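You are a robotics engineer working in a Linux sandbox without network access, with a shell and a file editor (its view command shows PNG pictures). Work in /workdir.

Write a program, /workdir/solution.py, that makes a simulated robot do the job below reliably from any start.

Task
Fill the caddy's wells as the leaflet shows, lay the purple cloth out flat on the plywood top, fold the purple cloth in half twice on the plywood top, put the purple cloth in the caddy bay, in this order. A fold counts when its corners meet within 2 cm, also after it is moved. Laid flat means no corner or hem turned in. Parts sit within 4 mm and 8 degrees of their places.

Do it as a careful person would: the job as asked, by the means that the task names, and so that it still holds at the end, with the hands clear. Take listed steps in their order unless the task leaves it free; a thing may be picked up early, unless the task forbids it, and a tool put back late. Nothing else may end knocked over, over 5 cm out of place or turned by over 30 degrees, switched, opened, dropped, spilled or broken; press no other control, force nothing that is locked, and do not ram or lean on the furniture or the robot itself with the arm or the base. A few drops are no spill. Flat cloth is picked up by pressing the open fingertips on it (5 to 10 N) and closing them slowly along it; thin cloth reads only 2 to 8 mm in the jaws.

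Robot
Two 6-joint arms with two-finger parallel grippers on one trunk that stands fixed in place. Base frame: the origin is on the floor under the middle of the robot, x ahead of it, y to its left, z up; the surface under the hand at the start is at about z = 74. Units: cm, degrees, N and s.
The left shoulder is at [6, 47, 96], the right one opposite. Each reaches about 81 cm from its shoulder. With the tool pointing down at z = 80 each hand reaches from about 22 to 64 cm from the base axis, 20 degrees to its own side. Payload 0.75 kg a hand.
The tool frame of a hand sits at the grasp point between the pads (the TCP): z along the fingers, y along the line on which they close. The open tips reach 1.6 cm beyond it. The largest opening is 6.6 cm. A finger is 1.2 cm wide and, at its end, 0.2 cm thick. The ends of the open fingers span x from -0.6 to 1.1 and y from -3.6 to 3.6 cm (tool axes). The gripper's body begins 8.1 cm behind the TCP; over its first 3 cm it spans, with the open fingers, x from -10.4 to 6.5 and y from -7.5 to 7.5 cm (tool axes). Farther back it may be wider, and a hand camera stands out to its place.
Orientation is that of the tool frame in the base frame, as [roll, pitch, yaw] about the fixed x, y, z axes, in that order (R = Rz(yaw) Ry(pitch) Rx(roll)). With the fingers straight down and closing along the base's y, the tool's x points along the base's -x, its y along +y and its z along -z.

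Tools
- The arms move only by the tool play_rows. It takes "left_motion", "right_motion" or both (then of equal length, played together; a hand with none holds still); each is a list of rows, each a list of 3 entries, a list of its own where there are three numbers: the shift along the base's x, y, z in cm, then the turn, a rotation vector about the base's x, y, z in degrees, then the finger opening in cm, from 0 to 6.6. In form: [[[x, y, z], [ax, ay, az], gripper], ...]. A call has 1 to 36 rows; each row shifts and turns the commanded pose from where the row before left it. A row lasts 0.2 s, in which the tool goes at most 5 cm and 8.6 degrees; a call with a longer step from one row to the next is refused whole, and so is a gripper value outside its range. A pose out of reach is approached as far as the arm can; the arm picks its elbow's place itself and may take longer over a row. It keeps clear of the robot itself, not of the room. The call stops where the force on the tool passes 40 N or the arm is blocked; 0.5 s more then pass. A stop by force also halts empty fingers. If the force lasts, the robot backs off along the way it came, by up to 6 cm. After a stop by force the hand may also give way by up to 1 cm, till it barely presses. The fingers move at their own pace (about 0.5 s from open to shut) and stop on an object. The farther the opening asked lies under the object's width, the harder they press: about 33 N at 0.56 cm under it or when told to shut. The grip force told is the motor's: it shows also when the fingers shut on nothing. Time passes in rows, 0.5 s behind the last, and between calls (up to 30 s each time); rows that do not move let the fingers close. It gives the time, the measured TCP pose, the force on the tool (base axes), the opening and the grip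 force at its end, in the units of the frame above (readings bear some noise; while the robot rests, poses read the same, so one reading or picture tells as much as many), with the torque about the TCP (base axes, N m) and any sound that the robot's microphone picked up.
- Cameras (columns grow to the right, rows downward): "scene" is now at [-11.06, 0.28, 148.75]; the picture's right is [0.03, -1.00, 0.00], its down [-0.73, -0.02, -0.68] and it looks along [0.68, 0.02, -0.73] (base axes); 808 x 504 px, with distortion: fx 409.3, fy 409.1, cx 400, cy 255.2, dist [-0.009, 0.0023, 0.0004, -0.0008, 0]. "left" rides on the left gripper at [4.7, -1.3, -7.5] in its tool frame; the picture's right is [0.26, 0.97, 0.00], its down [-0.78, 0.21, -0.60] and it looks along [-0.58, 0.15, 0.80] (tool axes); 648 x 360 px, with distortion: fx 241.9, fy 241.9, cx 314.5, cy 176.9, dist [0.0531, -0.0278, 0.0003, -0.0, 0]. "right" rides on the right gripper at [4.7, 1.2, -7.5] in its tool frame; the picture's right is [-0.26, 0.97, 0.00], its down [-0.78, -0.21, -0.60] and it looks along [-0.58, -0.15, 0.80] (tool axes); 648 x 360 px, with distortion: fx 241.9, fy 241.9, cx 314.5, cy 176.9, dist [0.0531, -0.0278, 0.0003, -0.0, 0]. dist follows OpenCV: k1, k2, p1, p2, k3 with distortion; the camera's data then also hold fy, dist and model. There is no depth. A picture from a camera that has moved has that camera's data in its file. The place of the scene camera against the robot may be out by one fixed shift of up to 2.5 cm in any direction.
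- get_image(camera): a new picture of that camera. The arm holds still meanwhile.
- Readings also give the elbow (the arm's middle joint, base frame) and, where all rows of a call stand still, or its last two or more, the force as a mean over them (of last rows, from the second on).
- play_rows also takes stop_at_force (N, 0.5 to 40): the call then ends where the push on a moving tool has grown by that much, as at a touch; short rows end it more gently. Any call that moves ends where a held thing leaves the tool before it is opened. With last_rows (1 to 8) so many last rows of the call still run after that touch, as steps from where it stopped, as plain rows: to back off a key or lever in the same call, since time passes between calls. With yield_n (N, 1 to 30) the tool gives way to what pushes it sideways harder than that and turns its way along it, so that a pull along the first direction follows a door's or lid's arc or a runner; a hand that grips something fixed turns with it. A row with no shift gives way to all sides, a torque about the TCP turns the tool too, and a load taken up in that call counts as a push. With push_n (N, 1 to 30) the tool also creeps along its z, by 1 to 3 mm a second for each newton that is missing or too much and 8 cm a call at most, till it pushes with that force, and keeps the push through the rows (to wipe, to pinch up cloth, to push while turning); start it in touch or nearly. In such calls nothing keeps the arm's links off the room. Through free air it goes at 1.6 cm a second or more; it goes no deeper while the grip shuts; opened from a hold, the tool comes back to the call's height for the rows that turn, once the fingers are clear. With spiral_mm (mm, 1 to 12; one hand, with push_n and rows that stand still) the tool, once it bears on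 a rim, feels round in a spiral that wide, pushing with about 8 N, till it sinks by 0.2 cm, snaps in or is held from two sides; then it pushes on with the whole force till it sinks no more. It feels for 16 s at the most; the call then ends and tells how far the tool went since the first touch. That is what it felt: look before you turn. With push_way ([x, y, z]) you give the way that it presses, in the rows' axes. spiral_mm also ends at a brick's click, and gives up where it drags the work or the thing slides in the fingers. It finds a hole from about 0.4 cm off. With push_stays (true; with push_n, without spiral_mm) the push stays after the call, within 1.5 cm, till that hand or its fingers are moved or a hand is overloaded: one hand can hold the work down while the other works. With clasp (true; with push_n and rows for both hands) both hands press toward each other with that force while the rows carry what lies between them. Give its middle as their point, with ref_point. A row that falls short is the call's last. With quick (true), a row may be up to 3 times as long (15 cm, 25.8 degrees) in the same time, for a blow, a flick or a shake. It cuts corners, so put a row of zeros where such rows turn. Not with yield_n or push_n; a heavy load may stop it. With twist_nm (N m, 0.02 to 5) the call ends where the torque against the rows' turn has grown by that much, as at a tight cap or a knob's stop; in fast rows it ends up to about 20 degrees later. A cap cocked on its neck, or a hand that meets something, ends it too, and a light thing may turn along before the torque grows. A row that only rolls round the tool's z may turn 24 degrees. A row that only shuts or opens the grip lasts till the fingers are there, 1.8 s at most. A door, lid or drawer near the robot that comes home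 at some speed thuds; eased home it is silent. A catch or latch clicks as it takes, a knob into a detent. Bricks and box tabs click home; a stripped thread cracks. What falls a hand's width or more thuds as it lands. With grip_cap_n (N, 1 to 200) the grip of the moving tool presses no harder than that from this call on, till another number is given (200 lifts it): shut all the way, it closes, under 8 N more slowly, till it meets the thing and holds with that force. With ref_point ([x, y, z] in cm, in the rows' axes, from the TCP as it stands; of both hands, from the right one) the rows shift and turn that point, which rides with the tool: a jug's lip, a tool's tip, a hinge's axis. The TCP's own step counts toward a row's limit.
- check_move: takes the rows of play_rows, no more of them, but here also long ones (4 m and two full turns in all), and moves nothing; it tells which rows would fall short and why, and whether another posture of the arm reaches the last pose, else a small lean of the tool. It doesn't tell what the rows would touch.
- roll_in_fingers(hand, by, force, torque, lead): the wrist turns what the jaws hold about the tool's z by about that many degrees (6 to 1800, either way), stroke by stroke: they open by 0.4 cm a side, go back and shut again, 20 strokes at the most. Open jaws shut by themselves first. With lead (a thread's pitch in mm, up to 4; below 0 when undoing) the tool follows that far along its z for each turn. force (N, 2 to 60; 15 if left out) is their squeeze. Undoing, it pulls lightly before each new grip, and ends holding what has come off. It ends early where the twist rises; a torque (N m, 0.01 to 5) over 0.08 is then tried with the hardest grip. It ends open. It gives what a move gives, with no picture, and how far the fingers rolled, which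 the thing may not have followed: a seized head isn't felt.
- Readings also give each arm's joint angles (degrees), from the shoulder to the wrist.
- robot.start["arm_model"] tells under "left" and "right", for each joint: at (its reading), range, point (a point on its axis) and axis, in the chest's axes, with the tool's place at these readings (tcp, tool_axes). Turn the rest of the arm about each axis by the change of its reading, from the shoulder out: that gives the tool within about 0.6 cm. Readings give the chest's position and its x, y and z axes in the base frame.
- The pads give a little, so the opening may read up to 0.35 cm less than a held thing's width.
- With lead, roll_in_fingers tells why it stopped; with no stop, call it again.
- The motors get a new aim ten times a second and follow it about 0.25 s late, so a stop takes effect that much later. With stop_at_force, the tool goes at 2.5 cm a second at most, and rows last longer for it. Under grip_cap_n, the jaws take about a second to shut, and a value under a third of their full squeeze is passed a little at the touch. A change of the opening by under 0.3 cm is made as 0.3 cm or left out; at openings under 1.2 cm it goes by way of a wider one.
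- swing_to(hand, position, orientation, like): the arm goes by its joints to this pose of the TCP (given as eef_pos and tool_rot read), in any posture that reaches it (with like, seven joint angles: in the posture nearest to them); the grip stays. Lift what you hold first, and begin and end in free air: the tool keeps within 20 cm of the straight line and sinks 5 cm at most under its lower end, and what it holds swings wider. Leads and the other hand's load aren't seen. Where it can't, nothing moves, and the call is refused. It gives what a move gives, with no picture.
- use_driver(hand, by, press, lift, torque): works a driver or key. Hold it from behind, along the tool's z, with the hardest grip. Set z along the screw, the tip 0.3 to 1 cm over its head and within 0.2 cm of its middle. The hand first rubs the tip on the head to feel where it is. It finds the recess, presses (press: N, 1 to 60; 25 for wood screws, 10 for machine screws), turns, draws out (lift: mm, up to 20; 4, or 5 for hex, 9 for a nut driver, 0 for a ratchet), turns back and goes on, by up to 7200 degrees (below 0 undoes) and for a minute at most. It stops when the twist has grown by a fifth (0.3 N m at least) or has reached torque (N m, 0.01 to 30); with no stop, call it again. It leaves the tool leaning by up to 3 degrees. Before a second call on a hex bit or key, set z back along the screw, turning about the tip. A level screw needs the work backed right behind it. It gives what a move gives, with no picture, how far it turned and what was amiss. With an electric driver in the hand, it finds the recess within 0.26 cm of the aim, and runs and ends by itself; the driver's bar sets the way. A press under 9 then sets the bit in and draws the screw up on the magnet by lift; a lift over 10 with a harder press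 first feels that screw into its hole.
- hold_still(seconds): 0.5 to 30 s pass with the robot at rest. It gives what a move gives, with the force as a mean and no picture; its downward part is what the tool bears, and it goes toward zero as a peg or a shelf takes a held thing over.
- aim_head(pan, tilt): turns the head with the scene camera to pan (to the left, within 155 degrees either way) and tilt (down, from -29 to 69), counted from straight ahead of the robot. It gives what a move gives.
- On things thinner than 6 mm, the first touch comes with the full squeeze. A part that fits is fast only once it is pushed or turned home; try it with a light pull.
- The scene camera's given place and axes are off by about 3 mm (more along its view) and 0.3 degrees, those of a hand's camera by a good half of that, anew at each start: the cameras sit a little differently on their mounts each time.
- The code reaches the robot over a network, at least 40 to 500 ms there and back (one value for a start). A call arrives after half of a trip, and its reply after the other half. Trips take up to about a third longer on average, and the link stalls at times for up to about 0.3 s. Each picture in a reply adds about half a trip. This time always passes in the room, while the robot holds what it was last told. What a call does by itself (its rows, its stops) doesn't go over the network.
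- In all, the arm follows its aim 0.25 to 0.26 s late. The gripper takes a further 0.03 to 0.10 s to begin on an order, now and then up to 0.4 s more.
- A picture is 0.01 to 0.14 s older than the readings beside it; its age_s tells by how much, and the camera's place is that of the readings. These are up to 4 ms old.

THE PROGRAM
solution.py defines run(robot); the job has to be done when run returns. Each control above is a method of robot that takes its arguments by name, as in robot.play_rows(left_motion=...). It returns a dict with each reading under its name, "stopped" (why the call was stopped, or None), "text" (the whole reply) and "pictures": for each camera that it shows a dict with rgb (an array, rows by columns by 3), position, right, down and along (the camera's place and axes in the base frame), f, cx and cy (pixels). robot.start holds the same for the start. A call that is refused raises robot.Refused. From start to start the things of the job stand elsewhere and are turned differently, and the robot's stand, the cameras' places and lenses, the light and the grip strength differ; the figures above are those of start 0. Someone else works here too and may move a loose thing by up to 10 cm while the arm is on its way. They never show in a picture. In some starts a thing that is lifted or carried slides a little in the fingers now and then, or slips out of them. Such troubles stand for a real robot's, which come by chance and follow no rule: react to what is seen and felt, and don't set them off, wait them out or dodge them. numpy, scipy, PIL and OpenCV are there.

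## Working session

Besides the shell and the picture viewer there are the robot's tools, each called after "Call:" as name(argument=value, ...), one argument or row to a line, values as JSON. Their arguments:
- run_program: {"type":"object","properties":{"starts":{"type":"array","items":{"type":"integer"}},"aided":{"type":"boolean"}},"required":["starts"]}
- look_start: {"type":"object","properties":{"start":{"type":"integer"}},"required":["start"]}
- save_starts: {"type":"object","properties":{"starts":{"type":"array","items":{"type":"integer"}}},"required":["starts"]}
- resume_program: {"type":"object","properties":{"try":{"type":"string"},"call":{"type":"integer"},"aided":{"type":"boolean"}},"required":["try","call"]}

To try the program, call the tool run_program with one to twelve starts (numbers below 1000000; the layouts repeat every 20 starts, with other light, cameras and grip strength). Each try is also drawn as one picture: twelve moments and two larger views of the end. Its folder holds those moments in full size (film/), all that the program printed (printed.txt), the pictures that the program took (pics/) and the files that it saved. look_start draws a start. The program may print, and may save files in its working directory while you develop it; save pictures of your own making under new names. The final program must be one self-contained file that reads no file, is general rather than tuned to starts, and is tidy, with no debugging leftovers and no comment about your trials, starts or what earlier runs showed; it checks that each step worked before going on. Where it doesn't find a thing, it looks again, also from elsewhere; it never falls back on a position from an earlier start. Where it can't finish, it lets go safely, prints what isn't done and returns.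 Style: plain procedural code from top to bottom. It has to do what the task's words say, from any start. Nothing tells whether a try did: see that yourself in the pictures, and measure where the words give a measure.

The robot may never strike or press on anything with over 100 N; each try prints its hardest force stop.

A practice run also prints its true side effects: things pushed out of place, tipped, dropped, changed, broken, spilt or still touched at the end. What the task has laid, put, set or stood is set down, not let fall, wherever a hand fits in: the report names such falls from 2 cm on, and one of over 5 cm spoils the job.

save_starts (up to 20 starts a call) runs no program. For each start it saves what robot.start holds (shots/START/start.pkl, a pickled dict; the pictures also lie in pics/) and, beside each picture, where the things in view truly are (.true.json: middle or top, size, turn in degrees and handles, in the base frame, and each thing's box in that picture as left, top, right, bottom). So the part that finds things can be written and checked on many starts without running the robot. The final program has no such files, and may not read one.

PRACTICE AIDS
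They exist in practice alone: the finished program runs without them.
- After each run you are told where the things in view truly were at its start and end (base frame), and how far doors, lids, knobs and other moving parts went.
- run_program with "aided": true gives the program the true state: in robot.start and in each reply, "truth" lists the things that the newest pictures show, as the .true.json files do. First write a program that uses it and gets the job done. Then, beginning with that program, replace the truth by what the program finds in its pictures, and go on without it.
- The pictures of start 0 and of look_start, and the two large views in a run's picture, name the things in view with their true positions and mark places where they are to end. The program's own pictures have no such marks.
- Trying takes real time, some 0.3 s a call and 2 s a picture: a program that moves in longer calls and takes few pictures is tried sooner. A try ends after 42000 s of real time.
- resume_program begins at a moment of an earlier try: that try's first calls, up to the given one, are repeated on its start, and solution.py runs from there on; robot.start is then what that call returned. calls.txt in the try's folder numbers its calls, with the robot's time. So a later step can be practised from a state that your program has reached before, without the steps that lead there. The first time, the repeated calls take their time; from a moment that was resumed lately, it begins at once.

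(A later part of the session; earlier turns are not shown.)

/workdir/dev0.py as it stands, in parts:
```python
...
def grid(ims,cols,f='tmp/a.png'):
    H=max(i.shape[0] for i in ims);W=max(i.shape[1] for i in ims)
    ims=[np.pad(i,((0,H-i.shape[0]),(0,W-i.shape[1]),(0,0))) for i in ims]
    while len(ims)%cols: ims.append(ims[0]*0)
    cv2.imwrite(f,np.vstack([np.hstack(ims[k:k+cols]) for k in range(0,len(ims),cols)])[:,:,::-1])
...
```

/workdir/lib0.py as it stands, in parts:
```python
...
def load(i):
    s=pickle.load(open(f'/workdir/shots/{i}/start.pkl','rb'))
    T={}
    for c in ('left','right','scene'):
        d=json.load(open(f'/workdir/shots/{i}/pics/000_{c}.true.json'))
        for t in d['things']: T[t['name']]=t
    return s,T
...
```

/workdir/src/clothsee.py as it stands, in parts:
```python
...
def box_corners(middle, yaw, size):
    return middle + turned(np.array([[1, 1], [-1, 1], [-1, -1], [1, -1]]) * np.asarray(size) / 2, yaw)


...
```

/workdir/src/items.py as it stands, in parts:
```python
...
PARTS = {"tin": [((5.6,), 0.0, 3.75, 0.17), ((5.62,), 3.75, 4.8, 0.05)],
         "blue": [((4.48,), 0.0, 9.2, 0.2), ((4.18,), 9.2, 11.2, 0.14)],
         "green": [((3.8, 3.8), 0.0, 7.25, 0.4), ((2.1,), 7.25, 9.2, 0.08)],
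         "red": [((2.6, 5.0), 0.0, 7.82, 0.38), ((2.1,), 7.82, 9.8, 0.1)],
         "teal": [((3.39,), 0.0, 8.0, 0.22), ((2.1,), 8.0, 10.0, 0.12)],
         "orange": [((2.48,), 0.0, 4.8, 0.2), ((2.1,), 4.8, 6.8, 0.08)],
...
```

```bash
cd /workdir; cat exp_c5.py; cat mk.sh dev0.py runlib.py lib0.py fake.py fake2.py jobat.py
```

```text
H = 'left'


def true_corners(job):
    return np.array(job['robot'].truth['purple cloth']['own_corners']) + job['shift']


def see(job, tag):
    move(job, H, [leaning(job, H, np.array([33.0, 58, 106]), job.get('az', 0))], step=4.8, turn=8)
    o = outline_of(scene_look(job), job['table'] + 0.3)
    if o is None:
        park(job, H); o = outline_of(scene_look(job), job['table'] + 0.3)
    if o is None: return None
    t = job['robot'].truth['purple cloth']; c = true_corners(job)
    note('SEE', tag, 'open', t['lies_open'], 'area', area_of(o) / CLOTH_SIDE ** 2, 'top', t['top_z'], c.round(1), 'sides', np.linalg.norm(c - np.roll(c, 1, 0), axis=1).round(1))
    return o


def pose_cost(job, xy, rot):
    pos = at_height(xy, job['table']) - rot @ TIP
    q = joints_at(job, H, pos, rot)
    mount = pos + rot @ np.array([-14, 0, -11.0])
    return 0.05 * abs(q[5]) + 20 * max(0, 3 - joint_margin(q)) + 8 * max(0, 23 - mount[0]) + 8 * max(0, 79 - mount[2])


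def pinch_rot(job, xy, ridge, slack=(0, 15, -15, 30, -30, 50, -50, 70, -70)):
    best = (np.inf,)
    for tilt in (0, 8, -8, 16, -16, 24, -24, 32):
        for off in slack:
            for flip in (0, 180):
                rot = tool_rot(ridge + off + flip, tilt)
                cost = abs(tilt) + 0.5 * abs(off) + pose_cost(job, xy, rot)
                if cost < best[0]:
                    best = (cost, rot, wrap(ridge + off + flip))
    return best[1], best[2]


def hand_outline(job, xy, rot):
    pos = at_height(xy, job['table']) + rot @ np.array([1.5, 0, -12.0])
    move(job, H, [(pos, rot)], grip=FULL_OPEN, step=4.8, turn=8, rest=1)
    cam = hand_look(job, H)
    o = outline_of(cam, job['table'] + 0.3)
    if o is None:
        return None, None
    cam['hidden'] = cv2.dilate(cam['hidden'], np.ones((7, 7), np.uint8))
    ok = visible(cam, project(cam, np.c_[o, np.full(len(o), job['table'] + 0.3)]))
    return o, ndimage.minimum_filter1d(ok, 9, mode='wrap')


def closer_tip(job, tip):
    o, ok = hand_outline(job, tip['xy'], pinch_rot(job, tip['xy'], tip['inward'])[0])
    good = [] if o is None else [(np.linalg.norm(k['xy'] - tip['xy']) + abs(wrap(k['inward'] - tip['inward'])) / 20 + k['angle'] / 50, k['index'], k) for k in tips_of(o, 3, 150) if ok[k['index']]]
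    if not good or min(good)[0] > 12:
        note('no closer tip'); return tip
    note('closer', min(good)[2]['xy'] - tip['xy'])
    return min(good)[2]


def closer_edge(job, xy, inward, rot):
    o, ok = hand_outline(job, xy, rot)
    if o is None: return xy
    rel = turned(o - xy, -inward)
    near = ok & (np.abs(rel[:, 1]) < 1.0) & (np.abs(rel[:, 0]) < 4)
    if not near.any(): note('no closer edge'); return xy
    note('closer edge', np.median(rel[near, 0]))
    return xy + direction(inward) * np.median(rel[near, 0])


def held(job, xy, height, az):
    pos, rot = leaning(job, H, at_height(xy, job['table'] + height + 1.5), az)
    return leaning(job, H, at_height(xy, job['table'] + height) - rot @ TIP, az)


def carry(job, poses, **options):
    for _ in range(3):
        if not move(job, H, poses, **options) or job[H]['opening'] < 0.08:
            break
        here = tool_pose(job, H)[0]
        k = int(np.argmin([np.linalg.norm(p[0] - here) for p in poses]))
        poses = poses[min(k + (k + 1 < len(poses) and np.linalg.norm(poses[k + 1][0] - here) < np.linalg.norm(poses[k + 1][0] - poses[k][0])), len(poses) - 1):]
    note('carried', job[H]['opening'])
    return job[H]['opening'] > 0.08


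def let_go(job, back, opening=3.5):
    set_grip(job, H, opening, 1)
    pos, rot = aimed_pose(job, H)
    move(job, H, [(pos + at_height(direction(back) * 1.5, 2.5), rot), (pos + at_height(direction(back) * 2, 11), rot)])
    job['az'] = float(np.clip(heading(-rot[:, 0]), -100, 100))


def pinch(job, xy_for, rot, openings):
    for attempt, opening in enumerate(openings):
        xy = xy_for(opening)
        pos = at_height(xy, job['table']) - rot @ TIP
        pos[2] += abs(rot[2, 0]) * 0.5
        move(job, H, [(pos + (4 if attempt == 0 else 1.8) * UP, rot), (pos + 0.2 * UP, rot)], grip=opening, step=2.5)
        t0 = job['time']
        play(job, H, still_rows(opening, 2) + [(np.zeros(3), np.zeros(3), g) for g in np.linspace(opening, 0, 6)[1:]] + still_rows(0, 1), push_n=6, push_way=[0, 0, -1])
        if job[H]['grip'] > 0 or job[H]['opening'] > 1.2: set_grip(job, H, 0, 1)
        note('pinch', attempt, 'from', opening, xy, 'pressed', tool_pose(job, H)[0] - pos, 'opening', job[H]['opening'], 'dt', job['time'] - t0)
        if job[H]['opening'] > 0.08:
            return xy
        move(job, H, [(pos + 1.8 * UP, rot)])
        set_grip(job, H, FULL_OPEN, 1)
    move(job, H, [(pos + 9 * UP, rot)], grip=FULL_OPEN)
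    return None


def bay_of(job):
    return job['caddy']['pos'][:2] - [6.4, 0]


def hand_free(job, xy):
    bay = bay_of(job)
    leaflet = np.linalg.norm(np.maximum([bay[0] + 28 - xy[0], xy[1] - bay[1] - 32], 0))
    return (xy[0] >= max(29, bay[0] - 11) and 25 < np.linalg.norm(xy - SHOULDER[H][:2]) < 68 and bay[1] + 17 < xy[1] < bay[1] + 71 and leaflet > 5)


def outside(job, o):
    x, y = (o - bay_of(job)).T
    return np.max([np.maximum(-13.6, 21 - bay_of(job)[0]) - x, y - 74, np.minimum(11 - y, 23 - x), np.minimum(x - 31, 32 - y)])


def room(job, o, xy, way, need):
    limit = max(outside(job, o) + 0.3, 1.0)
    free = [d for d in np.arange(0, need + 0.1, 1.0) if hand_free(job, xy + direction(way) * d) and outside(job, o + direction(way) * d) <= limit]
    return max(free, default=0.0)


def hang_lay(job, tip, reverse):
    tip = closer_tip(job, tip)
    rot, az = pinch_rot(job, tip['xy'] + direction(tip['inward']) * 3, tip['inward'])
    xy = pinch(job, lambda g: tip['xy'] + direction(tip['inward']) * (g / 2 + 0.5), rot, (4.2, 5.4, 6.6))
    if xy is None: return None
    bay = bay_of(job)
    mid = np.array([np.clip(bay[0] + 9, 46, 53), bay[1] + (44 if job['top'] else 59)])
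    way = 0
    az2 = wrap((0 if reverse else 180) + az - tip['inward'])
    if abs(az2) > 90:
        way = 180; az2 = wrap(az2 + 180)
    end = mid + direction(way) * 17.5
    start = end - direction(way) * 41
    if job['shake']:
        at = np.array([45, mid[1] - 8])
        carry(job, [held(job, xy, 16, az), held(job, at, 40, az2)], step=4.2, rest=2)
        scene_look(job); note('hang', true_corners(job).round(0))
        up = np.array([-3, 0, 11.0]); z = np.zeros(3)
        play(job, H, [(d, z, 0) for d in (up, z, -up, z, up, z, -up, z, z, z)], quick=True)
        scene_look(job); note('shaken', true_corners(job).round(0))
    low = 4 if reverse else 1
    poses = [held(job, xy, 16, az)] * (not job['shake']) + [held(job, start, 39, az2), held(job, end - direction(way) * 3, low + 2, az2), held(job, end, low, az2)]
    note('lay', way, reverse, end, az, az2, [round(joint_margin(joints_at(job, H, *p))) for p in poses])
    ok = carry(job, poses, step=4.2)
    let_go(job, way)
    return (end, way) if ok else None


def leading_point(job, o, start, way, mode):
    rel = turned(o - start, -way)
    lead = np.argmax(rel[:, 0] - 1.0 * np.abs(rel[:, 1]))
    tips = [k for k in tips_of(o, 3.5, 112) if np.linalg.norm(k['xy'] - o[lead]) < 5 and abs(wrap(k['inward'] - way - 180)) < 50]
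    return tips[0] if tips else {'xy': o[lead], 'inward': way + 180, 'angle': 180}


def drag(job, o, tip, way, need, mode):
    way = max((way + d for d in (0, 6, -6, 12, -12, 20, -20, 30, -30)), key=lambda w: room(job, o, tip['xy'] + direction(tip['inward']) * 3, w, need) - 0.25 * abs(w - way))
    if tip['angle'] < 180:
        tip = closer_tip(job, tip)
    else:
        tip = dict(tip, xy=closer_edge(job, tip['xy'], tip['inward'], pinch_rot(job, tip['xy'], way)[0]))
    inward = direction(tip['inward'])
    if mode == 'pinch':
        rot, az = pinch_rot(job, tip['xy'] + inward * 3.5, tip['inward'] + 90)
        xy = pinch(job, lambda g: tip['xy'] + inward * (g / 2 + (1.2 if tip['angle'] < 180 else 0.6)), rot, (5.2, 6.6))
        if xy is None: return
        length = room(job, o, xy, way, need)
        note('drag', mode, xy, 'way', way, 'need', need, 'room', length, 'tip', tip['angle'])
        end = xy + direction(way) * length
        carry(job, [held(job, xy + direction(way) * min(3, length), 1.5, az), held(job, end, 1.2, az)], step=2.5, rest=1)
        let_go(job, way)
    else:
        opening = 0 if mode == 'shut' else 3.0
        xy = tip['xy'] + inward * (3.2 if tip['angle'] < 180 else 2.2)
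        rot, az = pinch_rot(job, xy, way)
        length = room(job, o, xy, way, need)
        note('drag', mode, xy, 'way', way, 'need', need, 'room', length, 'tip', tip['angle'])
        end = xy + direction(way) * length
        a, b = held(job, xy, 0.3, az), held(job, end, 0.3, az)
        move(job, H, [(a[0] + 4 * UP, a[1]), a], grip=opening, step=2.5)
        t0 = job['time']
        move(job, H, [a, a, b], step=2.2, rest=1, push_n=job['force'], push_way=[0, 0, -1])
        note('slid', tool_pose(job, H)[0] - b[0], job['time'] - t0)
        pos, rot = tool_pose(job, H)
        move(job, H, [(pos + 10 * UP, rot)])


def flip(job, corner):
    n = unit(corner['goal'] - corner['near']); d = corner['depth']; way = heading(n)
    at = corner['near'] - n * max(d - 5, d / 2)
    rot, az = pinch_rot(job, at, way + 90)
    hand_outline(job, at, rot)
    note('flip', at, corner['goal'], d, true_corners(job).round(0))
    xy = pinch(job, lambda g: at, rot, (4.6, 6.0))
    if xy is None: return
    goal = corner['goal'] - n * 1.0
    span = np.linalg.norm(goal - xy)
    carry(job, [held(job, xy + (goal - xy) * 0.25, 0.35 * span, az), held(job, xy + (goal - xy) * 0.7, 0.4 * span, az), held(job, goal, 4.5, az)], step=2.5, rest=1)
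    let_go(job, way)


def square_of(o):
    middle, yaw, support = fit_square(o)
    gap = np.linalg.norm(o[::2, None] - o[None, ::2], axis=2)
    i, j = np.unravel_index(np.argmax(gap), gap.shape)
    if support < 42:
        middle, yaw = (o[2 * i] + o[2 * j]) / 2, heading(o[2 * i] - o[2 * j]) + 45
    corners = []
    tips = tips_of(o, 3.5, 108)
    for goal in box_corners(middle, yaw, (CLOTH_SIDE, CLOTH_SIDE)):
        near = o[np.argmin(np.linalg.norm(o - goal, axis=1))]
        own = [k for k in tips if np.linalg.norm(k['xy'] - near) < 2.5 and abs(wrap(k['inward'] - heading(middle - goal))) < 35]
        depth = np.linalg.norm(goal - near) * (cv2.pointPolygonTest(o.astype(np.float32), tuple(goal.tolist()), False) < 0)
        corners.append({'goal': goal, 'near': near, 'depth': depth, 'tip': own[0] if own else None})
    note('square', 'support', support, 'long', gap.max(), [(round(c['depth'], 1), c['tip'] is not None) for c in corners])
    return middle, yaw, corners


def fold(job, middle, ways, length, mode):
    T = job['table']
    options = []
    for way in ways:
        edge = middle - direction(way) * length / 2
        far = middle + direction(way) * length / 2
        for az in (way + 90, way - 90):
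            for t in (0, 10, -10, 20, -20):
                options.append((pose_cost(job, edge, tool_rot(az, t)) + pose_cost(job, far, tool_rot(az, t)) + abs(t), way, az, t))
    cost, way, az, t = min(options)
    u = direction(way)
    edge = closer_edge(job, middle - u * length / 2, way, tool_rot(az, t))
    outer = (0.5, -0.6)[mode]
    note('fold mode', mode, 'way', way, 'cost', cost, az, t, edge, 'high', job['high'])
    xy = pinch(job, lambda g: edge + u * (g / 2 + outer), tool_rot(az, t), (5.0, 6.6))
    if xy is None: return
    h = job['high']
    poses = [held(job, edge + u * s, z, az) for s, z in ((6, 0.55 * h), (11, h), (18, h), (length - 5, 0.7 * h), (length - 1.5, 2.5))]
    carry(job, poses[:3], step=2); scene_look(job); note('halfway', true_corners(job).round(1))
    carry(job, poses[3:], step=2, rest=1); scene_look(job); note('before release', true_corners(job).round(1))
    let_go(job, way)
    return way


def run(robot):
    robot = _Spy(robot)
    job = new_job(robot)
    code = int(round(robot.truth['purple cloth']['centre'][0] * 10 + robot.truth['purple cloth']['centre'][1] * 10))
    mode, job['top'], job['shake'], job['force'], job['high'] = VARIANTS.get(code, ('open', False, True, 5, 9))
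    note('variant', code, VARIANTS.get(code))
    move_together(job, {h: [(PARK[h], tool_rot(0))] for h in HANDS}, step=4.8, turn=8)
    find_caddy(job)
    bay = np.array(robot.truth['caddy bay']['top'])
    job['shift'] = job['caddy']['pos'] - (bay + [6.4, 0, -0.4])
    calibrate(job, H, 92)
    o = see(job, 'start')
    last = None; lays = 0; flat = False; flips = 0
    for action in range(9):
        share = area_of(o) / CLOTH_SIDE ** 2
        middle, yaw, corners = square_of(o)
        flaps = [c for c in corners if c['tip'] is None and c['depth'] > 2]
        if robot.truth['purple cloth']['lies_open'] > 0.955 and not flaps:
            flat = True; break
        if share < 0.36 or lays < 2:
            anchor = middle_of(o) + [-3, -3] if last is None else last[0]
            tip = max(tips_of(o), key=lambda k: np.linalg.norm(k['xy'] - anchor) - k['angle'] / 30)
            last = hang_lay(job, tip, job['top'] and lays > 0)
            lays += last is not None
        elif flaps and job['top'] and flips < 4:
            flip(job, max(flaps, key=lambda c: c['depth'])); flips += 1
        elif flaps:
            plans = []
            for c in flaps:
                way = heading(c['near'] - c['goal']); need = 2 * c['depth'] + 11
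                tip = leading_point(job, o, c['near'], way, mode)
                have = max(room(job, o, tip['xy'] + direction(tip['inward']) * 3, way + d, need) - 0.25 * abs(d) for d in (0, 12, -12, 25, -25))
                plans.append((have / need + c['depth'] / 40, have, need, way, tip))
            _, have, need, way, tip = max(plans, key=lambda p: p[0])
            if have < 0.45 * need:
                way += 180
                drag(job, o, leading_point(job, o, middle_of(o), way, mode), way, need - have, mode)
            else:
                drag(job, o, tip, way, need, mode)
        else:
            c = max([c for c in corners if c['tip']], key=lambda c: c['depth'] + room(job, o, c['tip']['xy'] + direction(c['tip']['inward']) * 3, c['tip']['inward'] + 180, 8) / 3)
            drag(job, o, c['tip'], c['tip']['inward'] + 180, c['depth'] + 6, mode)
        o = see(job, action)
        if o is None: return
    else:
        flat = robot.truth['purple cloth']['lies_open'] > 0.9
    if flat:
        middle, yaw, _ = fit_square(o)
        note('flat sides', np.ptp(turned(o, -yaw), axis=0))
        way = fold(job, middle, [yaw + 90 * k for k in range(4)], CLOTH_SIDE, code % 2)
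        o = see(job, 'fold1')
        if way is not None:
            rel = turned(o, -way); m = turned((rel.max(0) + rel.min(0)) / 2, way)
            hand_outline(job, m + direction(way) * 6, pinch_rot(job, m, way)[0])
            fold(job, m, [way + 90, way - 90], CLOTH_SIDE, 1)
            o = see(job, 'fold2')
            hand_outline(job, middle_of(o), pinch_rot(job, middle_of(o), way)[0])


VARIANTS = {735: ('open', 0, 1, 5, 9), 749: ('shut', 0, 1, 5, 6), 825: ('pinch', 0, 1, 5, 9), 658: ('open', 1, 1, 5, 6), 787: ('open', 0, 0, 8, 9), 702: ('shut', 0, 1, 3, 9), 534: ('pinch', 0, 1, 5, 6), 588: ('shut', 1, 1, 5, 9), 800: ('open', 0, 1, 3, 6), 698: ('pinch', 0, 0, 5, 9), 778: ('pinch', 1, 0, 5, 9), 827: ('shut', 0, 0, 8, 6)}
#!/bin/sh
# mk.sh exp.py : dev build
cd /workdir
cat $(for m in $(cat src/ORDER); do echo src/$m.py; done) src/dev.py "$@" > solution.py && python3 -m py_compile solution.py && wc -l solution.py
import time,types,sys,lib0,pickle
from runlib import *
for _f in open('/workdir/src/ORDER').read().split(): exec(compile(open(f'/workdir/src/{_f}.py').read(),_f+'.py','exec'))
np.set_printoptions(precision=2,suppress=True,linewidth=200)
def note(*a): pass
def grid(ims,cols,f='tmp/a.png'):
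    H=max(i.shape[0] for i in ims);W=max(i.shape[1] for i in ims)
    ims=[np.pad(i,((0,H-i.shape[0]),(0,W-i.shape[1]),(0,0))) for i in ims]
    while len(ims)%cols: ims.append(ims[0]*0)
    cv2.imwrite(f,np.vstack([np.hstack(ims[k:k+cols]) for k in range(0,len(ims),cols)])[:,:,::-1])
def cloth_tile(cam,t,label,size=260,half=24,shift=0):
    o=outline_of(cam,74.3)
    if o is None: return np.zeros((size,size,3),np.uint8)
    c=(o.max(0)+o.min(0))/2;cell=2*half/size
    im=top_view(cam,cam['rgb'],(c[0]-half,c[0]+half-cell/2),(c[1]-half,c[1]+half-cell/2),74.3,cell)[0][::-1,::-1].copy()
    im=np.clip(im*(150/max(np.percentile(im.mean(2),80),1)),0,255).astype(np.uint8)
    px=lambda p:tuple(int(round(v)) for v in (size-1-(p[1]-c[1]+half)/cell,size-1-(p[0]-c[0]+half)/cell))
    for p in o[::4]: cv2.circle(im,px(p),0,(255,255,255),-1)
    for k in tips_of(o):
        cv2.line(im,px(k['xy']),px(k['xy']+direction(k['inward'])*2),(255,0,0),1);cv2.putText(im,'%d'%k['angle'],px(k['xy']-direction(k['inward'])*2+[-.5,1.5]),0,.33,(0,0,0),1)
    if t:
        for j,p in enumerate(np.array(t['own_corners'])+shift): cv2.circle(im,px(p),3,(0,255,0),1)
    cv2.putText(im,'%s %.2f/%s'%(label,area_of(o)/784,t['lies_open'] if t else ''),(3,12),0,.42,(255,255,0),1)
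    return im
def cloth_of(r):
    t=[t for t in r['reply'].get('truth',[]) if t['name']=='purple cloth'];return t[0] if t else None
def square_tile(cam,t,label,size=260,half=26):
    o=outline_of(cam,74.3)
    im=cloth_tile(cam,t,label,size,half)
    if o is None: return im
    c=(o.max(0)+o.min(0))/2;cell=2*half/size
    px=lambda p:tuple(int(round(v)) for v in (size-1-(p[1]-c[1]+half)/cell,size-1-(p[0]-c[0]+half)/cell))
    m,yaw,sc=fit_square(o)
    cv2.polylines(im,[np.array([px(p) for p in box_corners(m,yaw,(28,28))])],True,(0,255,255),1)
    G=gaps_of(o,m,yaw)
    cv2.putText(im,'%.0f %s'%(sc,[round(g['depth'],1) for g in G[:4]]),(3,size-5),0,.42,(0,0,0),1)
    return im
import pickle,glob,cv2,numpy as np,os
def recs(d,imgs=True):
    out=[]
    with open(d+'/rec.pkl','rb') as f:
        while True:
            try: out.append(pickle.load(f))
            except Exception: break
    for cam in ('scene','left','right'):
        files=sorted(glob.glob(f'{d}/pics/*_{cam}.png'),key=lambda s:int(os.path.basename(s).split('_')[0]))
        rs=[r for r in out if cam in r['reply']['pictures']]
        if len(files)>len(rs): files=files[-len(rs):] if rs else []
        for r,f in zip(rs,files):
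            r['reply']['pictures'][cam]['file']=f
            if imgs: r['reply']['pictures'][cam]['rgb']=cv2.imread(f)[:,:,::-1].copy()
    return out
def getrgb(p):
    if 'rgb' not in p: p['rgb']=cv2.imread(p['file'])[:,:,::-1].copy()
    return p
import json,pickle,numpy as np,cv2
def load(i):
    s=pickle.load(open(f'/workdir/shots/{i}/start.pkl','rb'))
    T={}
    for c in ('left','right','scene'):
        d=json.load(open(f'/workdir/shots/{i}/pics/000_{c}.true.json'))
        for t in d['things']: T[t['name']]=t
    return s,T
def proj(p,P):
    P=np.atleast_2d(np.asarray(P,float))-np.asarray(p['position'])
    x=P@np.asarray(p['right']);y=P@np.asarray(p['down']);z=P@np.asarray(p['along'])
    x=x/z;y=y/z;k1,k2,p1,p2,k3=p['dist'];r2=x*x+y*y
    g=1+k1*r2+k2*r2*r2+k3*r2**3
    xd=x*g+2*p1*x*y+p2*(r2+2*x*x);yd=y*g+p1*(r2+2*y*y)+2*p2*x*y
    return np.stack([p['f']*xd+p['cx'],p['fy']*yd+p['cy']],-1)
def ortho(p,x0,x1,y0,y1,z,res):
    xs=np.arange(x1,x0,-res);ys=np.arange(y1,y0,-res)
    X,Y=np.meshgrid(xs,ys,indexing='ij')
    uv=proj(p,np.stack([X.ravel(),Y.ravel(),np.full(X.size,z)],-1)).astype(np.float32)
    return cv2.remap(p['rgb'],uv[:,0].reshape(X.shape),uv[:,1].reshape(X.shape),cv2.INTER_CUBIC)
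# dry run of solution.py against a kinematic fake (replays recorded pictures): catches plain errors
import sys,os,numpy as np,lib0
from runlib import *
src=open('/workdir/solution.py').read();G={};exec(compile(src,'solution.py','exec'),G)
R=recs('/workdir/runs/'+sys.argv[1],False);os.chdir('/tmp')
class Fake:
    class Refused(Exception): pass
    def __init__(s):
        s.start=R[0]['reply'];[getrgb(p) for p in s.start['pictures'].values()]
        s.pose={h:G['reading'](s.start,h) for h in ('left','right')};s.g={'left':6.6,'right':6.6};s.t=0
        s.pics={c:[r['reply'] for r in R[1:] if c in r['reply']['pictures']] for c in ('scene','left','right')}
    def rep(s):
        d=dict(t=s.t,stopped=None,text='',pictures={})
        for h,(p,r) in s.pose.items():
            d.update({h+'_eef_pos':list(p),h+'_tool_rot':list(G['Rotation'].from_matrix(r).as_euler('xyz',degrees=True)),h+'_opening':max(.2,s.g[h]),h+'_contact_force':[0,0,0],h+'_gripper_force':0})
        return d
    def play_rows(s,**k):
        for h in s.pose:
            rows=k.get(h+'_motion',[]);assert len(rows)<=36
            for a,b,g in rows:
                assert np.linalg.norm(a)<=5*(3 if k.get("quick") else 1) and np.linalg.norm(b)<=8.6*(3 if k.get("quick") else 1) and 0<=g<=6.6,(a,b,g)
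                s.pose[h]=(s.pose[h][0]+a,G['rot_vec'](b)@s.pose[h][1]);s.g[h]=g;s.t+=.2
        return s.rep()
    def aim_head(s,**k): return s.rep()
    def hold_still(s,**k): return s.rep()
    def get_image(s,camera):
        L=s.pics[camera];r=L.pop(0) if len(L)>1 else L[0];getrgb(r['pictures'][camera]);return r
if os.path.exists('log.txt'): os.remove('log.txt')
G['run'](Fake())
# dry run of a resumed experiment: fake2.py RUN CALL (truth frozen at that call)
import sys,os,numpy as np
from runlib import *
src=open('/workdir/fake.py').read().replace("G['run'](Fake())","")
exec(src.replace("R[0]['reply'];[getrgb","R[0]['reply'];[getrgb"))
c=int(sys.argv[2]);F=Fake();last=[r['reply'] for r in R[:c+1] if 'left_eef_pos' in r['reply']][-1]
T={}
for r in R[:c+1]:
    for t in r['reply'].get('truth') or []: T[t['name']]=t
F.pose={h:G['reading'](last,h) for h in F.pose};F.start=dict(R[c]['reply'],truth=list(T.values()))
for k in F.pics: F.pics[k]=[dict(([r['reply'] for r in R if k in r['reply']['pictures']][:1]+[r['reply'] for r in R[:c+1] if k in r['reply']['pictures']])[-1],truth=list(T.values()))]
G['run'](F)
# jobat.py run:recindex ... -> tmp/res.py with the job as it was after that record; prints the call number to resume from
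import sys,os,pickle,base64,numpy as np,traceback
from runlib import *
class Stop(BaseException): pass
def job_at(d,n):
    R=recs('/workdir/runs/'+d,False);G={}
    exec(compile(open('/workdir/runs/%s/solution.py'%d).read(),'s.py','exec'),G)
    def give(r):
        for p in r['reply']['pictures'].values():
            if 'file' in p: getrgb(p)
        return r['reply']
    class Rb:
        class Refused(Exception): pass
        k=0
        def __getattr__(s,name):
            def call(**a):
                s.k+=1
                if s.k>n: raise Stop()
                assert R[s.k]['name']==name,(s.k,name,R[s.k]['name'])
                return give(R[s.k])
            return call
    rb=Rb();rb.start=give(R[0]);here=os.getcwd();os.chdir('/tmp')
    if os.path.exists('log.txt'): os.remove('log.txt')
    found={}
    def tracer(frame,event,arg):
        if event=='return' and frame.f_code.co_name in('new_job','resumed'): found['job']=arg
    sys.setprofile(tracer)
    try: G['run'](rb)
    except Stop: pass
    finally: sys.setprofile(None);os.chdir(here)
    job=found['job'];truth=job.pop('robot').truth
    calls=len(open('/workdir/runs/%s/calls.txt'%d).read().strip().split('\n'))
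    return job,truth,calls-(len(R)-1)+n
if __name__=='__main__':
    out={}
    for a in sys.argv[1:]:
        d,n=a.split(':');job,truth,call=job_at(d,int(n))
        out[tuple(truth['caddy bay']['top'][:2])]=job;print(d,'resume at call',call,truth['purple cloth'])
    open('tmp/res.py','w').write('''
import base64 as _b64
_JOBS = %r


def resumed(robot):
    jobs = _pickle.loads(_b64.b64decode(_JOBS))
    bay = np.array(robot.truth['caddy bay']['top'][:2])
    job = jobs[min(jobs, key=lambda k: np.linalg.norm(bay - k))]
    job['robot'] = robot
    return job
'''%base64.b64encode(pickle.dumps(out)).decode())
```

View /workdir/start0/pics/000_scene.png

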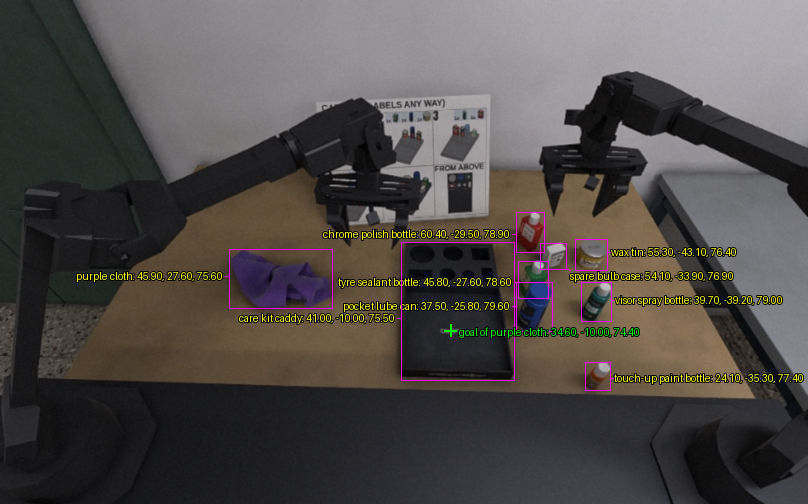

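```bash
cd /workdir; cat t12.py; python3 t12.py | head -80; cat t9.py; cat t14.py
```

```text
import sys,numpy as np
from jobat import job_at
from runlib import *
d=sys.argv[1]
job,truth,call=job_at(d,2)
G={};exec(compile(open('runs/%s/solution.py'%d).read(),'s.py','exec'),G)
R=recs('runs/'+d,False)
for i in range(int(sys.argv[2]),int(sys.argv[3])):
    r=R[i]['reply']
    if 'left_eef_pos' not in r: continue
    for h in ('left','right'):
        p,rot=G['reading'](r,h);q=G['inverse'](h,p,rot);p,rot=G['true_pose'](h,job[h]['errors'],q)
        print(i,h,(p+rot@G['TIP']).round(2),'roll %.1f'%np.degrees(np.arcsin(rot[2,1])),'q',q.round(0),r[h+'_contact_force'],r[h+'_ft_torque'],r[h+'_opening'],r[h+'_gripper_force'],r['t'])
print(R[int(sys.argv[3])-1]['reply']['text'])
exec(open('src/base.py').read()+open('src/camera.py').read()+open('src/caddy.py').read())
import lib0,time
from runlib import *
np.set_printoptions(precision=2,suppress=True,linewidth=200)
for i in range(20):
    s,T=lib0.load(i);cam=camera_of(s['pictures']['scene']);t=time.time()
    c=search_caddy(cam,74.)
    c2,cd,info,n,sh=fit_caddy(cam,c,[.01,.01,1.5,.3,.3,.01,3,3,5],(4,3,2,2))
    print(i,cd['pos']-np.array(T['caddy bay']['top'])-[6.4,0,-.4],round(cd['yaw'],2),(c2['pos']-cam['pos'])[2].round(2),n,round(sh,2),round(time.time()-t,2),end=' | ' if i%2==0 else '\n')
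# calibrate run 004 and store item views
import pickle
views=[]
for s in (0,2,6,7,13):
    R=recs(f'runs/004_start{s}',False);T={t['name']:t for r in R for t in r['reply'].get('truth',[])}
    caddy=dict(pos=np.array(T['caddy bay']['top'])+[6.4,0,-.4],yaw=0);h='right'
    p,Rt=reading(R[0]['reply'],h);c=camera_of(getrgb(R[0]['reply']['pictures'][h]));mount=(Rt.T@(c['pos']-p),c['axes']@Rt)
    err=np.zeros(20);S=[];V=[]
    for r in R:
        if 'right_eef_pos' in r['reply']: last=r['reply']
        if h in r['reply']['pictures']:
            cam=camera_of(getrgb(r['reply']['pictures'][h]));Rt=cam['axes'].T@mount[1];p=cam['pos']-Rt@mount[0];q=inverse(h,p,Rt)
            cam['hidden']=finger_mask(cam,p,Rt,last[h+'_opening']);V.append((cam,q))
            c2,_,info,n,sh=fit_caddy(cam,caddy,[1.5]*3+[4]*3+[1e-3]*3,start=coarse_turn(cam,caddy,7.5))
            if n>150 and sh>0.7:
                W=np.linalg.cholesky(np.linalg.inv(0.3*np.linalg.inv(info+1e-3*np.eye(6))+np.diag([.02]*3+[.05]*3)**2)).T
                S.append((q,c2['pos'],c2['axes'],W))
    err,res=fit_errors(h,err,mount,S);print(s,len(S),err,res.mean().round(1),res.max().round(1))
    for cam,q in V:
        pos,axes=true_camera(h,err,q,mount);views.append((s,dict(cam,pos=pos,axes=axes),T))
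pickle.dump(views,open('tmp/views.pkl','wb'))
NAMES={'wax tin':'tin','pocket lube can':'blue','tyre sealant bottle':'green','chrome polish bottle':'red','visor spray bottle':'teal','touch-up paint bottle':'orange','spare bulb case':'white'}
out=[]
for nm in NAMES:
    cand=[]
    for s,cam,T in views:
        c=np.array(T[nm]['centre']);u=project(cam,np.array([c,c+[0,0,T[nm]['size'][2]/2],c-[0,0,T[nm]['size'][2]/2]]));d=np.linalg.norm(c-cam['pos'])
        if visible(cam,u).all() and in_picture(cam,u,22).all() and (c-cam['pos'])@cam['axes'][2]>5: cand.append((np.linalg.norm(u[1]-u[2]),len(cand),cam,u[0]))
    cand.sort(key=lambda a:-a[0]);col=[]
    for _,_,cam,u in cand[:9:3]:
        col.append(cv2.resize(cv2.getRectSubPix(cam['rgb'],(150,150),tuple(u.astype(float))),(225,225))[:,:,::-1])
    out.append(np.vstack(col))
cv2.imwrite('tmp/a.png',np.hstack(out))
from dev0 import *
NAMES={'wax tin':'tin','pocket lube can':'blue','tyre sealant bottle':'green','chrome polish bottle':'red','visor spray bottle':'teal','touch-up paint bottle':'orange','spare bulb case':'white'}
views=pickle.load(open('tmp/views.pkl','rb'))
out=[]
for k in (0,4):
  for nm in NAMES:
    cand=[]
    for s,cam,T in views:
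        c=np.array(T[nm]['centre']);u=project(cam,np.array([c,c+[0,0,T[nm]['size'][2]/2],c-[0,0,T[nm]['size'][2]/2]]))
        if visible(cam,u).all() and in_picture(cam,u,22).all() and (c-cam['pos'])@cam['axes'][2]>5: cand.append((np.linalg.norm(u[1]-u[2]),len(cand),cam,u[0]))
    cand.sort(key=lambda a:-a[0]);_,_,cam,u=cand[k]
    out.append(cv2.resize(cv2.getRectSubPix(cam['rgb'],(130,130),tuple(u.astype(float))),(200,200)))
# scatter of tints relative to wood
import collections
S=collections.defaultdict(list)
allv=[(camera_of(lib0.load(i)[0]['pictures']['scene']),lib0.load(i)[1],'s') for i in range(20)]+[(c,T,'h') for s,c,T in views[::3]]
for cam,T,kind in allv:
    t=tints(cam,0);L=np.log(grey_of(cam)+4)
    bay=np.array(T['caddy bay']['top']);g=np.stack(np.meshgrid(np.arange(-10,35),np.arange(-45,45),[-.4]),-1).reshape(-1,3)+bay
    p=project(cam,g);ok=visible(cam,p)&((g-cam['pos'])@cam['axes'][2]>5)
    v=np.c_[sample(t,p[ok]),sample(L,p[ok])];v=v[(v[:,0]-v[:,1])>0.3]
    if len(v)<100: continue
    w=np.median(v,0);S['wood'+kind].append(w);S['neutral'+kind].append(np.r_[neutral_of(cam)-w[:2],0]);S['woodsd'+kind].append(np.percentile(np.abs(v-w),90,axis=0))
    for nm,n in NAMES.items():
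        if nm not in T: continue
        pos=np.array(T[nm]['centre'])-[0,0,T[nm]['size'][2]/2]
        if (pos-cam['pos'])@cam['axes'][2]<8: continue
        for j,pc in enumerate(PARTS[n]):
            m=np.zeros(L.shape,np.uint8);blot(m,cam,pos+piece_corners(pc)@rot_z(T[nm]['yaw']+90).T)
            if j==0 and len(PARTS[n])>1:
                m2=m*0;blot(m2,cam,pos+piece_corners(PARTS[n][1]));m[m2>0]=0
            m=cv2.erode(m,np.ones((3,3),np.uint8))
            if 'hidden' in cam: m[cam['hidden']>0]=0
            x=np.c_[t[m>0],L[m>0]]-w
            if len(x)>8: S[n+str(j)].append(x[np.random.choice(len(x),30)])
for k,v in S.items():
    if 'wood' in k or 'neut' in k: print(k,np.mean(v,0),np.std(v,0))
cols={'tin0':(255,220,0),'tin1':(130,130,130),'blue0':(0,0,255),'blue1':(90,90,255),'green0':(0,170,0),'red0':(255,0,0),'teal0':(0,200,200),'orange0':(255,130,0),'white0':(255,0,255),'red1':(0,0,0)}
ims=[]
for a,b in ((0,1),(0,2),(1,2)):
    im=np.full((466,466,3),255,np.uint8)
    for g in np.arange(-2,2.1,.5): cv2.line(im,(int(233+g*100),0),(int(233+g*100),466),(220,220,220) if g else (150,150,150));cv2.line(im,(0,int(233+g*100)),(466,int(233+g*100)),(220,220,220) if g else (150,150,150))
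    for k,c in cols.items():
        for x in np.vstack(S[k]): cv2.circle(im,(int(233+x[a]*100),int(233-x[b]*100)),0,c,-1)
    ims.append(im)
top=np.vstack([np.hstack(out[:7]),np.hstack(out[7:])]);bot=np.pad(np.hstack(ims),((0,0),(0,2),(0,0)))
cv2.imwrite('tmp/a.png',np.vstack([top,bot])[:,:,::-1])Traceback (most recent call last):
  File "/workdir/t12.py", line 4, in <module>
    d=sys.argv[1]
      ~~~~~~~~^^^
IndexError: list index out of range
```

```bash
cd /workdir; python3 - <<'E'
import lib0,json
s,T=lib0.load(0)
for k,v in T.items(): print(k, json.dumps(v)[:700])
print(s.keys())
print(json.dumps(s['arm_model'])[:1800])
E
ls runs | head -100
```

```text
wax tin {"name": "wax tin", "centre": [55.3, -43.1, 76.4], "size": [5.7, 5.7, 4.8], "yaw": 98.0, "tilt": 0, "foot_top_z": [74.0, 78.8], "box": [575, 239, 607, 270]}
pocket lube can {"name": "pocket lube can", "centre": [37.5, -25.8, 79.6], "size": [4.5, 4.5, 11.2], "yaw": -174.0, "tilt": 0, "foot_top_z": [74.0, 85.2], "box": [516, 282, 552, 331]}
tyre sealant bottle {"name": "tyre sealant bottle", "centre": [45.8, -27.6, 78.6], "size": [3.8, 3.8, 9.2], "yaw": 15.0, "tilt": 0, "foot_top_z": [74.0, 83.2], "box": [518, 261, 548, 298]}
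chrome polish bottle {"name": "chrome polish bottle", "centre": [60.4, -29.5, 78.9], "size": [5.0, 2.6, 9.8], "yaw": -147.0, "tilt": 0, "foot_top_z": [74.0, 83.8], "box": [516, 212, 544, 252]}
visor spray bottle {"name": "visor spray bottle", "centre": [39.7, -39.2, 79.0], "size": [3.4, 3.4, 10.0], "yaw": 44.0, "tilt": 0, "foot_top_z": [74.0, 84.0], "box": [581, 282, 611, 321]}
touch-up paint bottle {"name": "touch-up paint bottle", "centre": [24.1, -35.3, 77.4], "size": [2.5, 2.5, 6.8], "yaw": 37.0, "tilt": 0, "foot_top_z": [74.0, 80.8], "box": [585, 362, 610, 390]}
spare bulb case {"name": "spare bulb case", "centre": [54.1, -33.9, 76.9], "size": [2.2, 4.2, 5.8], "yaw": -157.0, "tilt": 0, "foot_top_z": [74.0, 79.8], "box": [540, 243, 566, 269]}
purple cloth {"name": "purple cloth", "centre": [45.9, 27.6, 75.6], "corners": [[56.3, 39.9, 74.6], [51.6, 41.4, 76.5], [39.8, 20.9, 74.1], [46.9, 17.5, 75.3]], "top_z": 78.7, "own_corners": [[41.9, 27.5, 74.1], [43.1, 16.3, 74.1], [39.7, 25.5, 74.1], [56.3, 39.9, 74.6]], "lies_open": 0.29, "box": [229, 249, 332, 308]}
plywood top {"name": "plywood top", "top": [56.0, 0.0, 74.0], "size": [128.0, 70.0], "yaw": -90.0}
caddy bay {"name": "caddy bay", "top": [34.6, -10.0, 74.4], "size": [19.6, 19.2], "yaw": -90.0}
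care kit caddy {"name": "care kit caddy", "centre": [41.0, -10.0, 75.5], "size": [20.8, 33.2, 3.0], "yaw": -90.0, "tilt": 0, "foot_top_z": [74.0, 77.0], "box": [401, 242, 514, 380]}
dict_keys(['stopped', 'text', 't', 'left_eef_pos', 'left_tool_rot', 'left_contact_force', 'left_ft_torque', 'left_opening', 'left_gripper_force', 'left_joint angles', 'left_elbow', 'right_eef_pos', 'right_tool_rot', 'right_contact_force', 'right_ft_torque', 'right_opening', 'right_gripper_force', 'right_joint angles', 'right_elbow', 'chest position', 'chest axes', 'head pan, tilt', 'pictures', 'arm_model'])
{"left": {"at": [55.39, 32.75, 0.0, 51.76, 0.1, 96.57, 55.06], "range": [[-175.0, 175.0], [-104.0, 70.0], [0.0, 0.0], [2.0, 178.0], [-175.0, 175.0], [-105.0, 126.0], [-175.0, 175.0]], "point": [[6.0, 47.0, -4.8], [6.0, 47.0, 0.0], [6.0, 47.0, 0.0], [18.06, 29.52, 22.01], [29.37, 13.14, 23.92], [35.03, 4.95, 24.88], [34.9, 5.1, 14.41]], "axis": [[0.0, 0.0, -1.0], [0.823, 0.5681, 0.0], [0.0, 0.0, 0.0], [0.823, 0.5681, 0.0], [-0.5654, 0.8192, -0.0957], [0.8231, 0.5679, -0.0017], [0.0121, -0.0145, 0.9998]], "slides": [false, false, false, false, false, false, false], "tcp": [34.79, 5.24, 4.91], "tool_axes": [[-0.9999, 0.005, 0.0113], [0.0052, 0.9999, 0.0145], [-0.0113, 0.0145, -0.9998]]}, "right": {"at": [27.22, 10.59, 0.0, 84.55, -0.03, 85.79, 27.02], "range": [[-175.0, 175.0], [-104.0, 70.0], [0.0, 0.0], [2.0, 178.0], [-175.0, 175.0], [-105.0, 126.0], [-175.0, 175.0]], "point": [[6.0, -47.0, -4.81], [6.0, -47.0, 0.0], [6.0, -47.0, 0.0], [16.11, -41.8, 28.39], [33.82, -32.69, 26.6], [42.68, -28.13, 25.7], [42.53, -28.22, 15.23]], "axis": [[0.0, 0.0, 1.0], [-0.4574, 0.8893, 0.0], [0.0, 0.0, 0.0], [-0.4574, 0.8893, 0.0], [0.8857, 0.4555, -0.0897], [-0.4574, 0.8892, -0.0005], [-0.0143, -0.0079,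 -0.9999]], "slides": [false, false, false, false, false, false, false], "tcp": [42.4, -28.29, 5.73], "tool_axes": [[-0.9999, -0.0026, 0.0135], [-0.0027, 1.0, -0.0079], [-0.0135, -0.0079, -0.9999]]}}
002_start0
003_start1
003_start2
003_start3
003_start4
003_start5
003_start6
004_start0
004_start13
004_start2
004_start6
004_start7
005_start0
005_start7
006_start0
006_start1
006_start10
006_start2
006_start3
006_start4
006_start6
006_start8
007_start0
007_start1
007_start2
007_start3
007_start6
007_start8
008_start0
008_start1
008_start10
008_start11
008_start2
008_start3
008_start4
008_start5
008_start6
008_start7
008_start8
008_start9
009_start0
009_start1
009_start2
009_start3
009_start4
009_start5
009_start6
009_start7
009_start8
009_start9
010_start0
010_start1
010_start10
010_start11
010_start2
010_start3
010_start4
010_start5
010_start6
010_start7
010_start8
010_start9
011_start1
012_start1
013_start1
014_start1
015_start1
016_start1
017_start1
018_start1
019_start1
020_start1
```

```bash
cd /workdir; cat > t15.py <<'E'
from dev0 import *
NAMES={'wax tin':'tin','pocket lube can':'blue','tyre sealant bottle':'green','chrome polish bottle':'red','visor spray bottle':'teal','touch-up paint bottle':'orange','spare bulb case':'white'}
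ims=[]
COL={'tin':(200,180,0),'blue':(0,0,255),'green':(0,170,0),'red':(255,0,0),'teal':(0,190,190),'orange':(255,130,0),'white':(120,120,120)}
for i in range(20):
    s,T=lib0.load(i);im=np.full((300,300,3),255,np.uint8);k=3.6
    px=lambda p:(int((22-p[1])*k),int((88-p[0])*k))
    bay=np.array(T['caddy bay']['top'][:2])
    cv2.polylines(im,[np.array([px(p) for p in box_corners(bay+[6.4,0],0,(33.2,20.8))])],True,(0,0,0))
    cv2.polylines(im,[np.array([px(p) for p in box_corners(bay+[21.4,10],0,(70,128))])],True,(200,150,100))
    cv2.circle(im,px((6,-47)),3,(0,0,0),-1)
    for r in (25,65): cv2.circle(im,px((6,-47)),int(r*k),(220,220,220),1)
    L=[v for n,v in T.items() if 'leaf' in n]
    for nm,n in NAMES.items():
        if nm not in T: print(i,'missing',nm);continue
        t=T[nm];c=np.array(t['centre'][:2]);sz=PARTS[n][0][0]
        if len(sz)==1: cv2.circle(im,px(c),int(sz[0]/2*k),COL[n],-1)
        else: cv2.fillPoly(im,[np.array([px(p) for p in box_corners(c,t['yaw']+90,sz)])],COL[n])
        if t['tilt']: print(i,nm,t)
    cv2.putText(im,str(i),(3,15),0,.5,(0,0,0));ims.append(im)
grid(ims,5)
E
python3 t15.py
```

```text
(no output)
```

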